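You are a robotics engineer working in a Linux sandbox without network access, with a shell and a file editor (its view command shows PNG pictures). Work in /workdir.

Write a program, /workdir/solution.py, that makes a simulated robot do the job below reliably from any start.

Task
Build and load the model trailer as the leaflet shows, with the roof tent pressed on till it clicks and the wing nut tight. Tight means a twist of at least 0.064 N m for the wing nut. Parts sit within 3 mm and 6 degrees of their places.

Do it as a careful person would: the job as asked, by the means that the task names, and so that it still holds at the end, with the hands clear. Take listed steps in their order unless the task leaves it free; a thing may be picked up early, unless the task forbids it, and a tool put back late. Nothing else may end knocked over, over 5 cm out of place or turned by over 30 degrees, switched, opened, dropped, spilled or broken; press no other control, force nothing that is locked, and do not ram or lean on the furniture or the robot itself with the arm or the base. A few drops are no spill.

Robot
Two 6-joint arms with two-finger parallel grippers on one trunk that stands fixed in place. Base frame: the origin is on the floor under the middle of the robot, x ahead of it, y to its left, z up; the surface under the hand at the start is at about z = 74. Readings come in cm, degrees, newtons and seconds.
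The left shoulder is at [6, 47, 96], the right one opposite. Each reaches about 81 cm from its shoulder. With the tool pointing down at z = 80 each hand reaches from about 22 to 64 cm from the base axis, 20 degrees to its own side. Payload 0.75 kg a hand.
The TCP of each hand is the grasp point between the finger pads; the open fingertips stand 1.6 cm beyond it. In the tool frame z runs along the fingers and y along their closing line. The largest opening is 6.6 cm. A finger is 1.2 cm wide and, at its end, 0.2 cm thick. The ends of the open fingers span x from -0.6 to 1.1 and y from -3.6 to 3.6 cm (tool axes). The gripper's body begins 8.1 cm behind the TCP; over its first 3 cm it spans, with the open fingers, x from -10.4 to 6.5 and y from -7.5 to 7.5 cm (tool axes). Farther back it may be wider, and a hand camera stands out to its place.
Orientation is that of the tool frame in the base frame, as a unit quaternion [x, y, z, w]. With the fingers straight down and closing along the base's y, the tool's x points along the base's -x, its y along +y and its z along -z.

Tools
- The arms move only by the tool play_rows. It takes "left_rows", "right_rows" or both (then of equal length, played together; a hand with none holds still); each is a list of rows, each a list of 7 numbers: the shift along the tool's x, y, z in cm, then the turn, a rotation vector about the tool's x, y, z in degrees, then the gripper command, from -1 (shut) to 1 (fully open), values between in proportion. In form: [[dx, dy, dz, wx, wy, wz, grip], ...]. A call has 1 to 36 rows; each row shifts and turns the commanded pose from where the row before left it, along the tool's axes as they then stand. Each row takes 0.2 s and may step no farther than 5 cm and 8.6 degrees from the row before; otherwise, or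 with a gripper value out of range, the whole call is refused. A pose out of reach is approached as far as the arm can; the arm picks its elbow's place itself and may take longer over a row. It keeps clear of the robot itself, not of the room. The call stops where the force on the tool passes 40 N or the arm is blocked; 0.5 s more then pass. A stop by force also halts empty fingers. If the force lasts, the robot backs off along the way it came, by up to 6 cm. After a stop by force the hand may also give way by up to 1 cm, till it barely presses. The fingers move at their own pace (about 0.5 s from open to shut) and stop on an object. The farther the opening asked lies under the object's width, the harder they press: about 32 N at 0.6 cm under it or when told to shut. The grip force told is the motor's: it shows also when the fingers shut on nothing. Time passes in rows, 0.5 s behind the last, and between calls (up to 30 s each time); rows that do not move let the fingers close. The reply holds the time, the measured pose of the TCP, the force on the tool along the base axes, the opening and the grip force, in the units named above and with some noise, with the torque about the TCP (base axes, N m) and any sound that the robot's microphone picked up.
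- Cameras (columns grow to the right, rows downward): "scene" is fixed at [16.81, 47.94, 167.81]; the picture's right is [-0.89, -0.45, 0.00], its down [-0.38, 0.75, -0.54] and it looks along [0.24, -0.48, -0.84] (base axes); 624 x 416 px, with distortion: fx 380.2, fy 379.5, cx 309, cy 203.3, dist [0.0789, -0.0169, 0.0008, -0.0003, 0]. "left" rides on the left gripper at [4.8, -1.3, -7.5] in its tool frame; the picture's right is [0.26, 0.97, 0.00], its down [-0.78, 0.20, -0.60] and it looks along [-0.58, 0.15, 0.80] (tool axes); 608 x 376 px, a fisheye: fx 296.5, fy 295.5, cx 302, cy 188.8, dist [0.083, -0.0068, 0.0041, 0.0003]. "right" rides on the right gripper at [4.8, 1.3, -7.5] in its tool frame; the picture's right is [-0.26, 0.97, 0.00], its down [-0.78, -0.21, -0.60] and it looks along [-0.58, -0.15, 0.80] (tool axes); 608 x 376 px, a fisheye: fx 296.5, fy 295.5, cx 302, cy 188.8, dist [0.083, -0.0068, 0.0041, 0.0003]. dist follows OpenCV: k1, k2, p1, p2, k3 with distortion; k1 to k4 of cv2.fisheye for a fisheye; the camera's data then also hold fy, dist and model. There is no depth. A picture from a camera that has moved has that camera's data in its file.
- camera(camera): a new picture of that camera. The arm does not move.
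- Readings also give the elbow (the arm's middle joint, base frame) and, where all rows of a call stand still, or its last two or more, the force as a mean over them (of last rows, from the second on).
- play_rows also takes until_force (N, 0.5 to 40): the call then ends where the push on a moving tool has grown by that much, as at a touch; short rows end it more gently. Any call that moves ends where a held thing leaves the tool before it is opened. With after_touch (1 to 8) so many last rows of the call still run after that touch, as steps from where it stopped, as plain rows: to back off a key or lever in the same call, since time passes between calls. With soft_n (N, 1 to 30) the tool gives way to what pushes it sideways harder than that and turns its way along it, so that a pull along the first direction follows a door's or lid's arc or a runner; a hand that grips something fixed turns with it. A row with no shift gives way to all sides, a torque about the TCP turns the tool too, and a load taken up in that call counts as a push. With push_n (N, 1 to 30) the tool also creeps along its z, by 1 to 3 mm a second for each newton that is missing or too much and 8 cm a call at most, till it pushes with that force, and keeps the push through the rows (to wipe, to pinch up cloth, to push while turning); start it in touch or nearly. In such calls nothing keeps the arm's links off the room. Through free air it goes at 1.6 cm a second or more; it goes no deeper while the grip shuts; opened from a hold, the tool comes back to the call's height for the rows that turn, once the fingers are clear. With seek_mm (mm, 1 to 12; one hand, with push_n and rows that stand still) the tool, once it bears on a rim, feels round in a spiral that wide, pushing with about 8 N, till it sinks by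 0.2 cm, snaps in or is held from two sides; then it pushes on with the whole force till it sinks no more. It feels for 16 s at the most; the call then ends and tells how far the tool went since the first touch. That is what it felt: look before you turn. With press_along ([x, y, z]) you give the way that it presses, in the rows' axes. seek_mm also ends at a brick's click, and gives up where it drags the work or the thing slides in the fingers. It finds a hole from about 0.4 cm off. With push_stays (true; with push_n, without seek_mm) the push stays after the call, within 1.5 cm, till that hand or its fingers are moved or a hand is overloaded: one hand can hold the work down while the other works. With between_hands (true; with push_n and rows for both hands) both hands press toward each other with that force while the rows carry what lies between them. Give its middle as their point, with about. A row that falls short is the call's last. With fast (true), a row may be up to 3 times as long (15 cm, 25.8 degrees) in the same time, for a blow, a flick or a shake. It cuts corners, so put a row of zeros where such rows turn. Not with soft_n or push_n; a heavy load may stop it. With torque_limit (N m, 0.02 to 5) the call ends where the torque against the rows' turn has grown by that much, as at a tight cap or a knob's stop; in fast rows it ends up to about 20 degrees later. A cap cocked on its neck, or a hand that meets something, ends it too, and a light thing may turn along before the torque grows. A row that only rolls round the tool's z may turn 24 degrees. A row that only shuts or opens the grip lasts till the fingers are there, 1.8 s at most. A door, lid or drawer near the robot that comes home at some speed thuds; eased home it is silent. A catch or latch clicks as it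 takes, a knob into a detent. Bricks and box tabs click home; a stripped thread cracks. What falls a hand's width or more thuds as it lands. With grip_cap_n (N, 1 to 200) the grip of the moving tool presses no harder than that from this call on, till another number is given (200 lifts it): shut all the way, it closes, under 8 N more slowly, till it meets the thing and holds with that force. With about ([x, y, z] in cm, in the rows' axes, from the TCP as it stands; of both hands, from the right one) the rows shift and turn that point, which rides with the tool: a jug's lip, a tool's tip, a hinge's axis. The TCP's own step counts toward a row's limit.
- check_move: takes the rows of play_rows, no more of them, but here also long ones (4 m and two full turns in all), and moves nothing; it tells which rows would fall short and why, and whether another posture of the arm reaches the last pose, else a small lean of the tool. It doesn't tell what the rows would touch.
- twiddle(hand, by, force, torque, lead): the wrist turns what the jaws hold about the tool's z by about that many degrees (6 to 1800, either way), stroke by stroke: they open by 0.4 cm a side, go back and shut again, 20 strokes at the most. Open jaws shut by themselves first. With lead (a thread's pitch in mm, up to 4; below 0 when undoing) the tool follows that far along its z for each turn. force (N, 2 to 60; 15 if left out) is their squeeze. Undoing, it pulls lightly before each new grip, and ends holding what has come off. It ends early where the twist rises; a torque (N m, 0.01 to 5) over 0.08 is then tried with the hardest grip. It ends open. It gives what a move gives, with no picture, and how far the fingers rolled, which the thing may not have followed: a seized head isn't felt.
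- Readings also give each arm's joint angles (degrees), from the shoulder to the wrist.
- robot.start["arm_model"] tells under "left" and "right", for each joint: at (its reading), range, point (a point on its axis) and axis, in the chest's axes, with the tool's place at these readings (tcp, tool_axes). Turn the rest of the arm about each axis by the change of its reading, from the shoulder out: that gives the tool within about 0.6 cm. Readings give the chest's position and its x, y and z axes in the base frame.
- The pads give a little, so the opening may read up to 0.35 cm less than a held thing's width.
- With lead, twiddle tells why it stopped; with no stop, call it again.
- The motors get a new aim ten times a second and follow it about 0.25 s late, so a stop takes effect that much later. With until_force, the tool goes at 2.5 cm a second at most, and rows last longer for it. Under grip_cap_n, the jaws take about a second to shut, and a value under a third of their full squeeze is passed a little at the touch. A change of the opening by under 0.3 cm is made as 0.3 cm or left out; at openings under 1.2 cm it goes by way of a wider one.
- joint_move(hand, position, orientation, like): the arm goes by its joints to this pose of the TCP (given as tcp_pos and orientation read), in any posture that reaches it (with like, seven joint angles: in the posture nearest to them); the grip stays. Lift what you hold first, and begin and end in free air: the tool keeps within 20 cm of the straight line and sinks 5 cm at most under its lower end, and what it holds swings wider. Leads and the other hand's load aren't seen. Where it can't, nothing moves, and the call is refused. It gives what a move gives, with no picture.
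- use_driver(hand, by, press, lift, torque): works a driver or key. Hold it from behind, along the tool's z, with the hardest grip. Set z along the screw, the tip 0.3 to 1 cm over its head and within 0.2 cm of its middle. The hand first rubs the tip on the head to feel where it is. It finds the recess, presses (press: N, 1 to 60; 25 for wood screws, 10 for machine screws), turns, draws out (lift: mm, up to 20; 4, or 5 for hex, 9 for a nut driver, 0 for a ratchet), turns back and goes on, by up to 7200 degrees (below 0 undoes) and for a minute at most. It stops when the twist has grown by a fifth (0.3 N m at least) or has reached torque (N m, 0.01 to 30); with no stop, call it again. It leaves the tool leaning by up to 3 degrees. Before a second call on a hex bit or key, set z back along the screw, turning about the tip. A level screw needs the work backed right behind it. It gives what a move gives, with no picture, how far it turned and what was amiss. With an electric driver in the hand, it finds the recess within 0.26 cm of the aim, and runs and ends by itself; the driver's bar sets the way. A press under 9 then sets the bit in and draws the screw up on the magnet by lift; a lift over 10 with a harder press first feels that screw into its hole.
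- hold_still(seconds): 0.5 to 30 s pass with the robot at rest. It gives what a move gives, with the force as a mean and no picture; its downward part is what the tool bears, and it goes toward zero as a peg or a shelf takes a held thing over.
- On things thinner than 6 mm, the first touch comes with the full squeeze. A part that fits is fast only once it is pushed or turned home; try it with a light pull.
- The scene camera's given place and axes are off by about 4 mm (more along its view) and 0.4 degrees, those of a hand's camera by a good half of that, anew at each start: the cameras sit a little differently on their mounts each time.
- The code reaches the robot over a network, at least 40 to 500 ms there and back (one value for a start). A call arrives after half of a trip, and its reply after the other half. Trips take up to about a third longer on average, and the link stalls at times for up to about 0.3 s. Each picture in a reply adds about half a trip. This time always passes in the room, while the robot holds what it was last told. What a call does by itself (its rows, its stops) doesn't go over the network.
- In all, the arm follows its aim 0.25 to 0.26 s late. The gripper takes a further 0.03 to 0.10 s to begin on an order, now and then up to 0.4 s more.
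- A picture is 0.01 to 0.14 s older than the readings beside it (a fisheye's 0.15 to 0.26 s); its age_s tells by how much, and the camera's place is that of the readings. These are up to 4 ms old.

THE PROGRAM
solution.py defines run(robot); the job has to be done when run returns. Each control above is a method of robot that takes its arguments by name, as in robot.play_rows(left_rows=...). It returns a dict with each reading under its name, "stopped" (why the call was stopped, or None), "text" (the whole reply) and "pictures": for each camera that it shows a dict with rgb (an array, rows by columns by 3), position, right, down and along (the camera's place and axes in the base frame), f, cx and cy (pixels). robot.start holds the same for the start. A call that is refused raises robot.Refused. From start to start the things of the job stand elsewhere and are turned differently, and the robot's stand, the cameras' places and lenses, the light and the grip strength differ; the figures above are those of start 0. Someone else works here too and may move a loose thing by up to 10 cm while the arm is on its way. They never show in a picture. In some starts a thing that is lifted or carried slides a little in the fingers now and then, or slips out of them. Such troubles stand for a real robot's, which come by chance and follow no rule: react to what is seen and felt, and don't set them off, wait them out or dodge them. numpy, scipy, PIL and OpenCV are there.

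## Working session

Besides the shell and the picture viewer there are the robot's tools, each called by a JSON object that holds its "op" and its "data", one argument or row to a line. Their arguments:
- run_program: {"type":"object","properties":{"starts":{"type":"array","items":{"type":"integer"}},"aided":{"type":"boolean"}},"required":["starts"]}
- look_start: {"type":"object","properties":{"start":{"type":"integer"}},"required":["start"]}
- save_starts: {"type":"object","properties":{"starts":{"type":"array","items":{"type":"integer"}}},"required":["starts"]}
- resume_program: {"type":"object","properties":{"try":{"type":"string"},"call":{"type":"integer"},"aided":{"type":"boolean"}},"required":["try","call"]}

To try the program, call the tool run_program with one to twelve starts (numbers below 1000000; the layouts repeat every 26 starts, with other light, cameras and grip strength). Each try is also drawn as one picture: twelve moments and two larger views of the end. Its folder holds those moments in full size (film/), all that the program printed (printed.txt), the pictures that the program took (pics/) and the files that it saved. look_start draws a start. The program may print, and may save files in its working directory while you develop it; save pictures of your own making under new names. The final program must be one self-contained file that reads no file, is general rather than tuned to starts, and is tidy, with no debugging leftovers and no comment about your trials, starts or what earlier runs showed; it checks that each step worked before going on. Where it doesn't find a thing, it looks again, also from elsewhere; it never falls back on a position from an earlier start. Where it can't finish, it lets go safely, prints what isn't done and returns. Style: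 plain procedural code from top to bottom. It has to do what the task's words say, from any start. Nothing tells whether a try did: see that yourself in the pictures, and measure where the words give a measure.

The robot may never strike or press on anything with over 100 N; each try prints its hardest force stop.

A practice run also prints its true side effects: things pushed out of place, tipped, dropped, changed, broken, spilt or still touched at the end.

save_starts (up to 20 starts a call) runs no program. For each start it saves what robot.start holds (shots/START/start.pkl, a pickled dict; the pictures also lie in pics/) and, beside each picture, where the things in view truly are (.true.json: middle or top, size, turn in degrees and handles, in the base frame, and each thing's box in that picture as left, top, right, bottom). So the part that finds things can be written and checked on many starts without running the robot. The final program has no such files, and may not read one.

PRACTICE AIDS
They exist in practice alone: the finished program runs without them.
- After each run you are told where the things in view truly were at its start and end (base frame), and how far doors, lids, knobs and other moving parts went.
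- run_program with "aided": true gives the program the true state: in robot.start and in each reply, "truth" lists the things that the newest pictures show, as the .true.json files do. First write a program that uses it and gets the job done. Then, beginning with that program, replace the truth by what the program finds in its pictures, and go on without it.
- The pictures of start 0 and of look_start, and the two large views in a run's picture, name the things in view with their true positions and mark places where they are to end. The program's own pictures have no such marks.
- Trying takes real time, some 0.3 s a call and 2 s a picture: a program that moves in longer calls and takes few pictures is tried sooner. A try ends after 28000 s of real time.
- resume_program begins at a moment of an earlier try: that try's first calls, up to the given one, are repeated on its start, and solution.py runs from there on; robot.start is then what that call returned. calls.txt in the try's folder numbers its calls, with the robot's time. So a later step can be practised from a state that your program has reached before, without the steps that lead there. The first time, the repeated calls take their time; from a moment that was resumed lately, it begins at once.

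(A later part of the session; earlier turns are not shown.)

```bash
cd /workdir; ls; wc -l src/*; cat build.py; cat src/10_geometry.py src/20_shapes.py
```

```text
build.py
dev
lay.py
pics
runs
shots
solution.py
src
start0
v
  121 src/10_geometry.py
   94 src/20_shapes.py
  168 src/25_models.py
  177 src/30_vision.py
  152 src/40_arms.py
  113 src/45_space.py
  135 src/50_sight.py
  301 src/55_find.py
  122 src/60_plan.py
  303 src/70_hands.py
  111 src/80_steps.py
   58 src/90_job.py
 1855 total
"""build.py [final] [extra files...]: joins src/ into solution.py"""
import glob, re, sys
final = 'final' in sys.argv
text = ''.join(open(f).read().rstrip() + '\n\n\n' for f in sorted(glob.glob('/workdir/src/*.py')))
if final:
    text = ''.join(l for l in text.splitlines(True) if not re.match(r'\s*(trace|checkpoint|shown)\(', l)).rstrip() + '\n'
else:
    text += ''.join(open(f).read() + '\n\n' for f in sys.argv[1:]) + open('/workdir/dev/tail.py').read()
compile(text, 'solution.py', 'exec')
open('/workdir/solution.py', 'w').write(text)
print(len(text.splitlines()), 'lines')
import cv2
import numpy as np
from scipy.optimize import least_squares
from scipy.spatial import ConvexHull
from scipy.spatial.transform import Rotation

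# ---------------------------------------------------------------------------------------------
# Frames and cameras. Lengths are in cm, angles in degrees, frames are 4 x 4 matrices.
# ---------------------------------------------------------------------------------------------


def frame(position=(0, 0, 0), rotation=None):
    m = np.eye(4)
    m[:3, 3] = position
    if rotation is not None:
        m[:3, :3] = rotation
    return m


def turn(axis, angle):
    """The frame turned about the x (0), y (1) or z (2) axis."""
    c, s = np.cos(np.radians(angle)), np.sin(np.radians(angle))
    i, j = (axis + 1) % 3, (axis + 2) % 3
    m = np.eye(4)
    m[i, i], m[i, j], m[j, i], m[j, j] = c, -s, s, c
    return m


def flat(x, y, z, yaw=0.0):
    return frame((x, y, z)) @ turn(2, yaw)


def raised(m, height):
    return frame((0, 0, height)) @ m


def inverse(m):
    return frame(-m[:3, :3].T @ m[:3, 3], m[:3, :3].T)


def carry(m, points):
    return np.asarray(points, float) @ m[:3, :3].T + m[:3, 3]


def from_twist(d):
    return frame(d[:3], Rotation.from_rotvec(np.radians(d[3:])).as_matrix())


def to_twist(m):
    return np.r_[m[:3, 3], np.degrees(Rotation.from_matrix(m[:3, :3]).as_rotvec())]


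def gap(a, b):
    """Distance and angle between two frames."""
    d = to_twist(inverse(a) @ b)
    return np.linalg.norm(d[:3]), np.linalg.norm(d[3:])


def blend(a, b, share):
    return a @ from_twist(share * to_twist(inverse(a) @ b))


def yaw_of(m):
    return np.degrees(np.arctan2(m[1, 0] - m[0, 1], m[0, 0] + m[1, 1]))


def tilt_of(m):
    return np.degrees(np.arccos(np.clip(m[2, 2], -1, 1)))


def unit(v):
    v = np.asarray(v, float)
    return v / (np.linalg.norm(v, axis=-1, keepdims=True) + 1e-12)


def skew(v):
    return np.cross(np.eye(3), v)


def adjoint(m):
    """Turns a small twist given in the frame m into the same motion in m's parent frame."""
    r = m[:3, :3]
    return np.block([[r, np.radians(skew(m[:3, 3]) @ r)], [np.zeros((3, 3)), r]])


def spread(*sigmas):
    return np.diag(np.square(np.array(sigmas, float)))


def to_pixels(lens, p):
    """Pixels of points given in the camera's frame."""
    k = lens["dist"]
    if lens["model"] == "fisheye":
        r = np.hypot(p[..., 0], p[..., 1]) + 1e-9
        t = np.arctan2(r, p[..., 2])
        s = t * (1 + t**2 * (k[0] + t**2 * (k[1] + t**2 * (k[2] + t**2 * k[3])))) / r
        x, y = p[..., 0] * s, p[..., 1] * s
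    else:
        depth = np.maximum(p[..., 2], 1e-3)
        a, b = np.clip(p[..., 0] / depth, -1.3, 1.3), np.clip(p[..., 1] / depth, -1.3, 1.3)
        r2 = a * a + b * b
        s = 1 + r2 * (k[0] + r2 * (k[1] + r2 * k[4]))
        x = a * s + 2 * k[2] * a * b + k[3] * (r2 + 2 * a * a)
        y = b * s + 2 * k[3] * a * b + k[2] * (r2 + 2 * b * b)
    return np.stack([lens["f"] * x + lens["cx"], lens["fy"] * y + lens["cy"]], -1)


def to_rays(lens, pixels):
    """Unit directions, in the camera's frame, of pixels."""
    pixels = np.asarray(pixels, float)
    x, y = (pixels[..., 0] - lens["cx"]) / lens["f"], (pixels[..., 1] - lens["cy"]) / lens["fy"]
    fisheye = lens["model"] == "fisheye"
    k = lens["dist"][:4] if fisheye else (*lens["dist"][:2], lens["dist"][4], 0)
    d = np.hypot(x, y) + 1e-9
    t = d
    for _ in range(12):
        t = d / (1 + t**2 * (k[0] + t**2 * (k[1] + t**2 * (k[2] + t**2 * k[3]))))
    t = t if fisheye else np.arctan(t)
    return np.stack([x / d * np.sin(t), y / d * np.sin(t), np.cos(t)], -1)


# ---------------------------------------------------------------------------------------------
# Shapes: each is a set of convex solids and painted outlines, with points along its edges.
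# ---------------------------------------------------------------------------------------------


def block(x0, x1, y0, y1, z0, z1, r=0.0):
    """Corners of a box whose edges are rounded by r."""
    low, high = np.minimum([x0, y0, z0], [x1, y1, z1]) + r, np.maximum([x0, y0, z0], [x1, y1, z1]) - r
    signs = np.array([(i, j, k) for i in (-1, 1) for j in (-1, 1) for k in (-1, 1)])
    bulge = unit([(1, 0, 0), (0, 1, 0), (0, 0, 1), (1, 1, 0), (1, 0, 1), (0, 1, 1)]) if r else np.zeros((1, 3))
    return np.concatenate([np.where(s > 0, high, low) + r * s * bulge for s in signs])


def slab(half_x, half_y, z0, z1, r=0.0):
    return block(-half_x, half_x, -half_y, half_y, z0, z1, r)


def ring(x, y, z, radius, n=16):
    a = np.arange(n) * 2 * np.pi / n
    return np.c_[x + radius * np.cos(a), y + radius * np.sin(a), np.full(n, z)]


def lathe(x, y, profile, n=16):
    """A solid of revolution from (radius, height) pairs."""
    return np.concatenate([ring(x, y, z, radius, n) for radius, z in profile])


def peg(x, y, z, length, radius=0.25):
    return lathe(x, y, [(radius, z), (radius, z + 0.65 * length), (0.3 * radius, z + length)], 10)


def strut(a, b, width, z0, z1):
    side = unit([a[1] - b[1], b[0] - a[0]]) * width / 2
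    return np.array([(*(np.array(p) + s * side), z) for p in (a, b) for s in (-1, 1) for z in (z0, z1)])


def circle_mark(x, y, z, radius, n=12):
    points = ring(x, y, z, radius / np.cos(np.pi / n) ** 0.67, n)
    return np.vstack([points, points[:1]]), (0, 0, 1)


def strap_marks(x, width, half_y, z0, z1):
    """Both borders of a strap that runs up one side of a body, over its top and down again."""
    marks = []
    for at in (x - width / 2, x + width / 2):
        marks.append((np.array([(at, -half_y, z1), (at, half_y, z1)]), (0, 0, 1)))
        marks += [(np.array([(at, s * half_y, z0), (at, s * half_y, z1)]), (0, s, 0)) for s in (-1, 1)]
    return marks


def make_shape(solids, marks=(), screens=(), spacing=0.3):
    """Screens are solids that hide what lies behind them but whose own edges aren't followed."""
    planes, edges, base = [], [], 0
    for index, points in enumerate([*solids, *screens]):
        hull = ConvexHull(points)
        planes.append(np.unique(hull.equations.round(5), axis=0))
        if index >= len(solids):
            continue
        for i, (corners, others) in enumerate(zip(hull.simplices, hull.neighbors)):
            for k, j in enumerate(others):
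                n1, n2 = hull.equations[i, :3], hull.equations[j, :3]
                if j > i and n1 @ n2 < 0.9998:
                    edges.append((*(base + np.delete(corners, k)), *n1, *n2, n1 @ n2 < 0.62))
        base += len(points)
    for points, normal in marks:
        edges += [(base + i, base + i + 1, *normal, *normal, True) for i in range(len(points) - 1)]
        base += len(points)
    corners = np.concatenate([*solids, *(points for points, _ in marks)])
    edges = np.array(edges, float)
    ends = edges[:, :2].astype(int)
    lengths = np.linalg.norm(corners[ends[:, 1]] - corners[ends[:, 0]], axis=1)
    counts = np.maximum(1, np.round(lengths / spacing)).astype(int)
    which = np.repeat(np.arange(len(edges)), counts)
    share = np.concatenate([(np.arange(n) + 0.5) / n for n in counts])[:, None]
    a, b = corners[ends[which, 0]], corners[ends[which, 1]]
    bodies = [*solids, *screens]
    middles = np.array([(points.min(0) + points.max(0)) / 2 for points in bodies])
    radii = np.array([np.linalg.norm(points - middle, axis=1).max() for points, middle in zip(bodies, middles)])
    return {"points": a + share * (b - a), "steps": (b - a) / counts[which, None], "sharp": edges[which, 8] > 0,
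            "normals": edges[which, 2:8].reshape(-1, 2, 3), "planes": planes, "solids": bodies,
            "middles": middles, "radii": radii}


def joined(members):
    """One shape out of several, each given with its pose."""
    whole = {"planes": [planes @ inverse(pose) for shape, pose in members for planes in shape["planes"]],
             "solids": [carry(pose, solid) for shape, pose in members for solid in shape["solids"]]}
    for key in ("points", "middles"):
        whole[key] = np.concatenate([carry(pose, shape[key]) for shape, pose in members])
    for key in ("steps", "normals"):
        whole[key] = np.concatenate([shape[key] @ pose[:3, :3].T for shape, pose in members])
    for key in ("sharp", "radii"):
        whole[key] = np.concatenate([shape[key] for shape, _ in members])
    return whole
```

```bash
cd /workdir; cat src/25_models.py src/30_vision.py
```

```text
# ---------------------------------------------------------------------------------------------
# The kit and the gripper. A part's origin is the middle of the face that it stands on.
# Each model gives its solids, its painted outlines and its screens.
# ---------------------------------------------------------------------------------------------
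SIDES = (-1, 1)
TABLE_HEIGHT, BOARD_THICK, BOARD_HALF, DECK_HEIGHT = 74.0, 0.85, (16.5, 41.0), 6.24


def pocket(x, y, z, half_x, half_y, high):
    """Four low ribs, chamfered on the inside, round the place of a part."""
    play, outer = 0.11, 0.4
    section = ((play, 0), (outer, 0), (outer, high), (0.23, high), (play, high - 0.2))
    ribs = [[(t * 0.7 * half_x, s * (half_y + d), h) for d, h in section for t in SIDES] for s in SIDES]
    ribs += [[(s * (half_x + d), t * 0.7 * half_y, h) for d, h in section for t in SIDES] for s in SIDES]
    return [np.array(rib) + (x, y, z) for rib in ribs]


def trailer_model():
    """The origin is the middle of the deck's top; y points to the hitch."""
    high, tray, bracket, tray_x, hitch_x, bracket_y = 0.5, -0.6, -1.8, 4.4, 0.68, 0.68
    solids = [slab(6.2, 10.0, -1.2, 0), block(-tray_x, tray_x, 10, 16.6, -1.2, tray),
              block(-hitch_x, hitch_x, 20.1, 22.25, -1.6, -0.3, 0.14)]
    solids += pocket(0, 5.6, 0, 2.8, 2.1, high) + pocket(0, 0, 0, 2.7, 2.0, high)
    solids += pocket(0, -5.6, 0, 2.9, 1.7, high)
    cup_y, cup_z = 15.0, 0.05
    marks = [circle_mark(0, cup_y, cup_z, 1.17), circle_mark(0, cup_y, cup_z, 1.45)]
    screens = [lathe(0, 18.6, [(0.35, -6.2), (0.35, 0.9)], 6), lathe(0, 21.7, [(0.4, -0.5), (0.4, 0.7)], 6)]
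    for s in SIDES:
        solids += pocket(s * 2.7, 12.7, tray, 0.8, 1.7, 0.48)
        solids.append(strut((s * 3.4, 16.6), (s * 0.65, 20.2), 0.7, -1.4, -1.0))
        for y in (3.3, -5.3):
            solids += [block(s * 6, s * 9.4, y - bracket_y, y + bracket_y, -2.3, bracket), peg(s * 8.0, y, bracket, 1.06, 0.22)]
        marks += [circle_mark(s * x, t * y, 0, 0.33) for t in SIDES for x, y in ((5.6, 9.4), (3.0, 9.4), (5.6, 5.5))]
        screens.append(lathe(0, 0, [(2.85, -1.1), (2.85, 1.1)], 12)[:, ::-1] + (s * 7.9, -1, -3.4))
    return solids, marks, screens


def board_model():
    """The board with its holders, and the leaflet behind it. The origin is the middle of the board's top."""
    solids, wide = [slab(*BOARD_HALF, -BOARD_THICK, 0)], 0.8
    for x, y, half in ((-12.5, -10.05, 6.37), (-12.5, 10.97, 6.37), (-13.0, -27.55, 3.88), (-8.0, -27.55, 3.88),
                       (-3.0, -25.53, 6.49), (1.8, -25.53, 6.49)):
        solids.append(block(x - wide, x + wide, y - half, y + half, 0, 1.25))
    solids += [block(6.0, 15.0, y - 0.5, y + 0.5, 0, 1.0) for y in (-34.55, -23.53)]
    leaflet = [block(21.5 + 0.3 * z, 42, -31, 17, z, z + 4) for z in range(-1, 30, 4)]
    return solids, [], leaflet


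def tank_model():
    half_y, top, cap = 2.1, 3.45, 0.68
    solids = [slab(2.8, half_y, 0, top, 0.44), lathe(0, 0, [(cap, top), (cap, 3.87)])]
    return solids, [mark for s in SIDES for mark in strap_marks(s * 1.6, 0.35, half_y + 0.03, 0.3, top + 0.02)], []


def cooler_model():
    grip, latch = 0.85, 0.3
    solids = [slab(2.7, 2.0, 0, 2.85, 0.25), slab(2.75, 2.05, 2.78, 3.42, 0.16)]
    solids += [block(s * 2.6, s * 2.76, -grip, grip, 2.0, 2.3) for s in SIDES]
    solids += [block(-latch, latch, s * 1.9, s * 2.1, 2.4, 3.1) for s in SIDES]
    return solids, [], []


def chest_model():
    solids = [slab(2.9, 1.7, 0, 2.78, 0.22), slab(1.2, 0.2, 2.75, 3.05)]
    solids += [block(t * 1.31, t * 1.89, s * 1.6, s * 1.76, 1.5, 2.4) for s in SIDES for t in SIDES]
    return solids, [], []


def can_model():
    return [slab(1.68, 0.79, 0, 3.9, 0.22), slab(1.07, 0.18, 4.15, 4.47)], [], []


def bottle_model():
    radius, collar, top = 1.08, 0.7, 4.38
    body = lathe(0, 0, [(0.92, 0), (radius, 0.15), (radius, 2.95), (0.97, 3.3), (0.6, 3.65)], 24)
    return [body, lathe(0, 0, [(collar, 3.65), (collar, top)])], [circle_mark(0, 0, top, 0.48)], []


def mudguard_model():
    half_y, thick, foot, crown, top = 1.3, 0.23, 3.8, 2.5, 2.17
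    solids, marks = [slab(crown, half_y, top - thick, top)], []
    for s in SIDES:
        solids.append(block(s * foot, s * 5.12, -half_y, half_y, 0, thick))
        slope = ((foot, thick), (foot, 0), (foot - thick, 0), (crown, top), (crown - thick, top - thick))
        solids.append(np.array([(s * x, t * half_y, z) for x, z in slope for t in SIDES]))
        marks.append(circle_mark(s * 4.3, 0, thick, 0.27))
    return solids, marks, []


def panel_model(half_x, peg_x):
    half_y, top = 0.28, 2.72
    solids = [slab(half_x, half_y, 0, top)] + [peg(s * peg_x, 0, 0, -1.1, 0.27) for s in SIDES]
    return solids, [mark for s in SIDES for mark in strap_marks(s * peg_x, 0.56, half_y + 0.01, 0, top + 0.02)], []


def side_model():
    return panel_model(8.77, 5.5)


def end_model():
    return panel_model(4.97, 3.0)


def hoop_model():
    leg, half, under, top = 5.6, 0.43, 6.5, 7.33
    solids = [slab(leg + half, half, under, top)]
    for s in SIDES:
        solids += [block(s * (leg - half), s * (leg + half), -half, half, 0, under),
                   peg(s * leg, 0, 0, -1.1, 0.27), peg(s * 3.4, 0, top, 1.0, 0.25)]
    return solids, [], []


def rack_model():
    """The stud stands at -y, the tent's pocket at +y."""
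    top, plate, inner, end, bar, stud = 0.3, 3.1, 4.85, 10.1, 8.7, 0.23
    solids = [slab(plate, bar, 0, top), lathe(0, -5.22, [(stud, top), (stud, 3.45)], 10)]
    solids += pocket(0, 3.7, top, 2.58, 4.42, 0.5)
    marks = []
    for s in SIDES:
        solids += [block(-inner, inner, s * bar, s * end, 0, top), block(s * inner, s * 5.3, -end, end, 0, 1.35)]
        solids += [block(s * plate, s * inner, t * 4.25, t * 4.8, 0, top) for t in SIDES]
        marks += [circle_mark(s * 3.4, t * 9.4, top, 0.31) for t in SIDES]
    return solids, marks, []


def tent_model():
    half_y, top, base = 2.59, 2.38, 0.55
    solids = [slab(4.35, 2.55, 0, base), slab(4.35, half_y, base, top, 0.48)]
    return solids, [mark for s in SIDES for mark in strap_marks(s * 2.4, 0.22, half_y + 0.02, 0.6, top + 0.02)], []


def wheel_model():
    radius, side, top, shoulder = 2.83, 2.55, 2.22, 0.32
    tyre = lathe(0, 0, [(side, 0), (radius, shoulder), (radius, top - shoulder), (side, top)], 32)
    marks = [circle_mark(0, 0, top, 1.46, 24), circle_mark(0, 0, top, 0.28)]
    return [tyre], marks + [(points * (1, 1, 0), (0, 0, -1)) for points, _ in marks], []


def nut_model():
    radius, top, tip, half, ear = 0.63, 1.0, 1.51, 0.17, 1.66
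    wing = ((0.6, 0.15), (tip, 0.7), (tip, ear), (1.02, ear), (0.6, top))
    solids = [lathe(0, 0, [(radius, 0), (radius, top)])]
    solids += [np.array([(s * x, t * half, z) for x, z in wing for t in SIDES]) for s in SIDES]
    return solids, [circle_mark(0, 0, top, 0.25)], []


def finger_model(side):
    """The lines of a finger that the hand's camera sees; in the tool's frame, the gripper shut."""
    def pad(x, z):
        return x, side * (0.17 - 0.099 * z), z

    face = np.array([pad(1.86, -3.3), pad(0.92, 1.66), pad(-0.09, 1.67), pad(-2.28, -4.39)])
    slot = np.array([pad(1.12, -4.43), pad(0.27, -0.12), pad(-1.57, -5.2)])
    screws = [np.array([pad(x, z) for x, z, _ in circle_mark(at, -6.17, 0, 0.1, 8)[0]]) for at in (1.26, 0.06)]
    back = np.array([(0.9, side * 0.26, 1.58), (1.51, side * 1.54, -1.44)])
    return [], [(line, (0, -side, 0)) for line in (face, slot, *screws)] + [(back, (1, 0, 0))], []


def finger_solids(side):
    def pad(x, z, depth=0.0):
        return x, side * (0.17 - 0.1 * z + depth), z

    wedge = [pad(0.92, 1.66), pad(-0.09, 1.66), pad(2.1, -4.4), pad(-2.55, -5.1),
             pad(0.9, 1.6, 0.2), pad(-0.09, 1.6, 0.2), pad(1.95, -3.4, 1.9), pad(-2.2, -4.6, 2.0)]
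    bulge = [(x, side * y, z) for x, z, _ in ring(1.75, -4.9, 0, 1.1, 10) for y in (0.6, 2.75)]
    return [np.array(wedge), np.array(bulge), block(-2.3, 2.0, side * 0.7, side * 2.8, -7.2, -4.6)]


# ---------------------------------------------------------------------------------------------
# Fitting a shape to the edges in a picture.
# ---------------------------------------------------------------------------------------------


def make_view(picture, camera):
    """A picture with its gradients; camera is where it was taken from."""
    tone = np.sqrt((picture["rgb"].astype(np.float32) + 4) / 259)
    tone = cv2.GaussianBlur(tone, (0, 0), 0.6)
    gx, gy = cv2.Scharr(tone, -1, 1, 0) / 32, cv2.Scharr(tone, -1, 0, 1) / 32
    noise = float(np.percentile(np.sqrt((gx * gx + gy * gy).sum(2)), 30))
    return {"lens": picture, "camera": camera, "gx": gx, "gy": gy, "floor": max(0.005, 2.2 * noise), "hand": []}


def in_picture(view, pixels, border=3):
    rows, columns = view["gx"].shape[:2]
    return ((pixels > border) & (pixels < np.array([columns, rows]) - 1 - border)).all(-1)


def hidden(points, eye, blockers):
    """Which points can't be seen from eye. Blockers are (shape, pose, margin)."""
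    out, ranges = np.zeros(len(points), bool), np.linalg.norm(points - eye, axis=1)[:, None]
    rays = (points - eye) / ranges
    for shape, pose, margin in blockers:
        middles = carry(pose, shape["middles"]) - eye
        along, radii = rays @ middles.T, shape["radii"] + abs(margin)
        grazed = ((middles**2).sum(1) - along**2 < radii**2) & (along < ranges + radii) & (along > -radii)
        start = (eye - pose[:3, 3]) @ pose[:3, :3]
        for k in np.flatnonzero(grazed.any(0)):
            near, planes = np.flatnonzero(grazed[:, k] & ~out), shape["planes"][k]
            rate = planes[:, :3] @ ((points[near] - eye) @ pose[:3, :3]).T
            rate[np.abs(rate) < 1e-9] = 1e-9
            t = (margin - planes[:, 3] - planes[:, :3] @ start)[:, None] / rate
            out[near] = np.where(rate < 0, t, 0).max(0, initial=0) < np.where(rate > 0, t, 1).min(0, initial=1)
    return out


def visible_edges(view, shape, pose, others=(), border=3):
    """Indices of the shape's edge points that show in the view."""
    eye = carry(inverse(pose), view["camera"][:3, 3])
    facing = np.einsum("nij,nj->ni", shape["normals"], unit(eye - shape["points"]))
    shown = np.where(shape["sharp"], facing.max(1) > 0.05, facing[:, 0] * facing[:, 1] < 0)
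    local = carry(inverse(view["camera"]) @ pose, shape["points"])
    index = np.flatnonzero(shown & (local[:, 2] > 0.5) & in_picture(view, to_pixels(view["lens"], local), border))
    blockers = [(shape, pose, -0.02), *view["hand"], *others]
    return index[~hidden(carry(pose, shape["points"][index]), view["camera"][:3, 3], blockers)]


def project_edges(view, shape, pose, index):
    """Pixels, edge normals and weights of edge points, and how the pixels move with the pose."""
    seen = inverse(view["camera"]) @ pose
    points = shape["points"][index]
    local = carry(seen, points)
    pixels = to_pixels(view["lens"], local)
    slide = np.stack([to_pixels(view["lens"], local + 1e-3 * seen[:3, k]) - pixels for k in range(3)], -1) / 1e-3
    along = np.einsum("nij,nj->ni", slide, shape["steps"][index])
    weights = np.minimum(1, np.linalg.norm(along, axis=1) / 4)
    motion = np.concatenate([slide, np.radians(np.cross(points[:, None], slide))], 2)
    return pixels, unit(along[:, ::-1] * [-1, 1]), weights, motion


def edge_peaks(view, pixels, normals, reach):
    """Offsets along each normal at which the picture has a like-running edge, and their clearness."""
    offsets = np.arange(-reach, reach + 0.1, 0.5)
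    tangents = normals[:, ::-1] * [1, -1]
    gx = gy = 0
    for side in (-1.2, 0, 1.2):
        at = (pixels + side * tangents)[:, None] + offsets[:, None] * normals[:, None]
        at = at.astype(np.float32)
        gx = gx + cv2.remap(view["gx"], at, None, cv2.INTER_CUBIC) / 3
        gy = gy + cv2.remap(view["gy"], at, None, cv2.INTER_CUBIC) / 3
    nx, ny = normals[:, 0, None, None], normals[:, 1, None, None]
    across, along = np.linalg.norm(gx * nx + gy * ny, axis=2), np.linalg.norm(gx * ny - gy * nx, axis=2)
    before, here, after = across[:, :-2], across[:, 1:-1], across[:, 2:]
    clear = np.clip((here - 0.6 * view["floor"]) / (2 * view["floor"]), 0, 1)
    clear *= (here >= before) & (here > after) & (along[:, 1:-1] < 0.5 * here)
    shift = 0.25 * (before - after) / np.minimum(before - 2 * here + after, -1e-9)
    return offsets[1:-1] + np.clip(shift, -0.25, 0.25), clear


def pull_to_peaks(places, clear, at, width):
    """For each edge point, the nearby peak that it is drawn to and how surely it belongs there."""
    pull = clear * np.exp(-0.5 * ((places - at[:, None]) / width) ** 2)
    total = pull.sum(1)
    return (pull * places).sum(1) / (total + 1e-9), total / (total + 0.15)


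def best_guess(score, count, rounds):
    """Searches the unit normal space for the highest score(samples, round)."""
    random = np.random.default_rng(0)
    samples = random.normal(size=(count, 6)) * np.linspace(0, 1.3, count)[:, None] ** 0.5
    for step in range(rounds):
        order = np.argsort(-score(samples, step))
        elite = samples[order[:count // 25]]
        fresh = elite[np.arange(count - len(elite)) % len(elite)]
        fresh = fresh + random.multivariate_normal(np.zeros(6), 0.2 * np.cov(elite.T) + 1e-5 * np.eye(6), len(fresh))
        samples = np.vstack([elite, fresh])
    return samples[0]


def edge_maps(view):
    """For each of eight edge directions, every pixel's distance from such an edge."""
    if "maps" not in view:
        pick = (view["gx"] ** 2 + view["gy"] ** 2).argmax(2)[..., None]
        gx, gy = (np.take_along_axis(view[key], pick, 2)[..., 0] for key in ("gx", "gy"))
        scale = 100 / view["floor"]
        edges = cv2.Canny((gx * scale).astype(np.int16), (gy * scale).astype(np.int16), 70, 130, L2gradient=True) > 0
        angle = np.arctan2(gy, gx)
        view["maps"] = np.array([cv2.distanceTransform(
            (~(edges & (np.abs(np.cos(angle - k * np.pi / 8)) > 0.95))).astype(np.uint8), cv2.DIST_L2, 3)
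            for k in range(8)])
    return view["maps"]


def nearness(view, pixels, normals, motion, moves, width):
    """For each move of a shape, how near each of its edge points then comes to a like-running edge."""
    maps, moves, motion = edge_maps(view), moves.astype(np.float32), motion.astype(np.float32)
    x, y = ((moves @ motion[:, k].T + (pixels[:, k] + 0.5).astype(np.float32)).astype(np.int32) for k in (0, 1))
    channel = np.round(np.arctan2(normals[:, 1], normals[:, 0]) * 8 / np.pi).astype(np.int32) % 8
    distance = maps.take((y + channel * maps.shape[1]) * maps.shape[2] + x, mode="clip") / np.float32(width)
    return 1 / (1 + distance * distance)


def search_pose(view, shape, pose, doubt, others=()):
    """The pose within doubt (a covariance in the shape's frame) that best meets the picture's edges."""
    index = visible_edges(view, shape, pose, others)
    if len(index) < 10:
        return pose
    index = index[np.random.default_rng(0).permutation(len(index))[:260]]
    pixels, normals, weights, motion = project_edges(view, shape, pose, index)
    root = np.linalg.cholesky(doubt + 1e-10 * np.eye(6))
    motion = motion @ root
    widths = np.geomspace(np.clip(np.sqrt((motion**2).sum(2).mean()) / 3, 1.5, 5), 1.0, 7)

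    def score(samples, step):
        near = nearness(view, pixels, normals, motion, samples, widths[step])
        return near @ weights / weights.sum() - 0.004 * (samples**2).sum(1)

    return pose @ from_twist(root @ best_guess(score, 1250, len(widths)))


def refine_pose(view, shape, pose, guess, doubt, others=()):
    """Settles the pose on the nearest edges. Gives it with the share and number of edge points that
    found an edge, and the information (inverse covariance) that the picture holds about it."""
    prior = np.linalg.inv(doubt + 1e-10 * np.eye(6))
    fit = {"pose": pose, "match": 0.0, "count": 0.0, "info": np.zeros((6, 6)), "slope": np.zeros(6)}
    for widths in ((2.0, 1.6, 1.3, 1.0), (1.0, 0.8, 0.7, 0.7, 0.7)):
        index = visible_edges(view, shape, pose, others)
        if len(index) < 6:
            break
        pixels, normals, weights, motion = project_edges(view, shape, pose, index)
        rows = np.einsum("ni,nij->nj", normals, motion)
        places, clear = edge_peaks(view, pixels, normals, 6)
        strayed, move = to_twist(inverse(guess) @ pose), np.zeros(6)
        for width in widths:
            target, sure = pull_to_peaks(places, clear, rows @ move, width)
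            weighted = rows.T * (weights * sure / (1.6 * width) ** 2)
            move = np.linalg.solve(weighted @ rows + prior, weighted @ target - prior @ strayed)
        pose = pose @ from_twist(move)
        hit = ((np.abs(places - (rows @ move)[:, None]) < 1.0) * np.minimum(1, 3 * clear)).max(1)
        fit = {"pose": pose, "match": hit @ weights / weights.sum(), "count": hit @ weights,
               "info": weighted @ rows, "slope": weighted @ (target - rows @ move)}
    return fit


def fit_pose(view, shape, guess, doubt, others=()):
    """The best of a fit from the guess itself and one from a search around it."""
    fits = [refine_pose(view, shape, pose, guess, doubt, others)
            for pose in (guess, search_pose(view, shape, guess, doubt, others))]
    prior = np.linalg.inv(doubt + 1e-10 * np.eye(6))
    for fit in fits:
        strayed = to_twist(inverse(guess) @ fit["pose"])
        fit["strayed"] = float(np.sqrt(strayed @ prior @ strayed))
        fit["doubt"] = np.linalg.inv(fit["info"] + prior)
    return max(fits, key=lambda fit: fit["match"] - 0.003 * fit["strayed"] ** 2)
```

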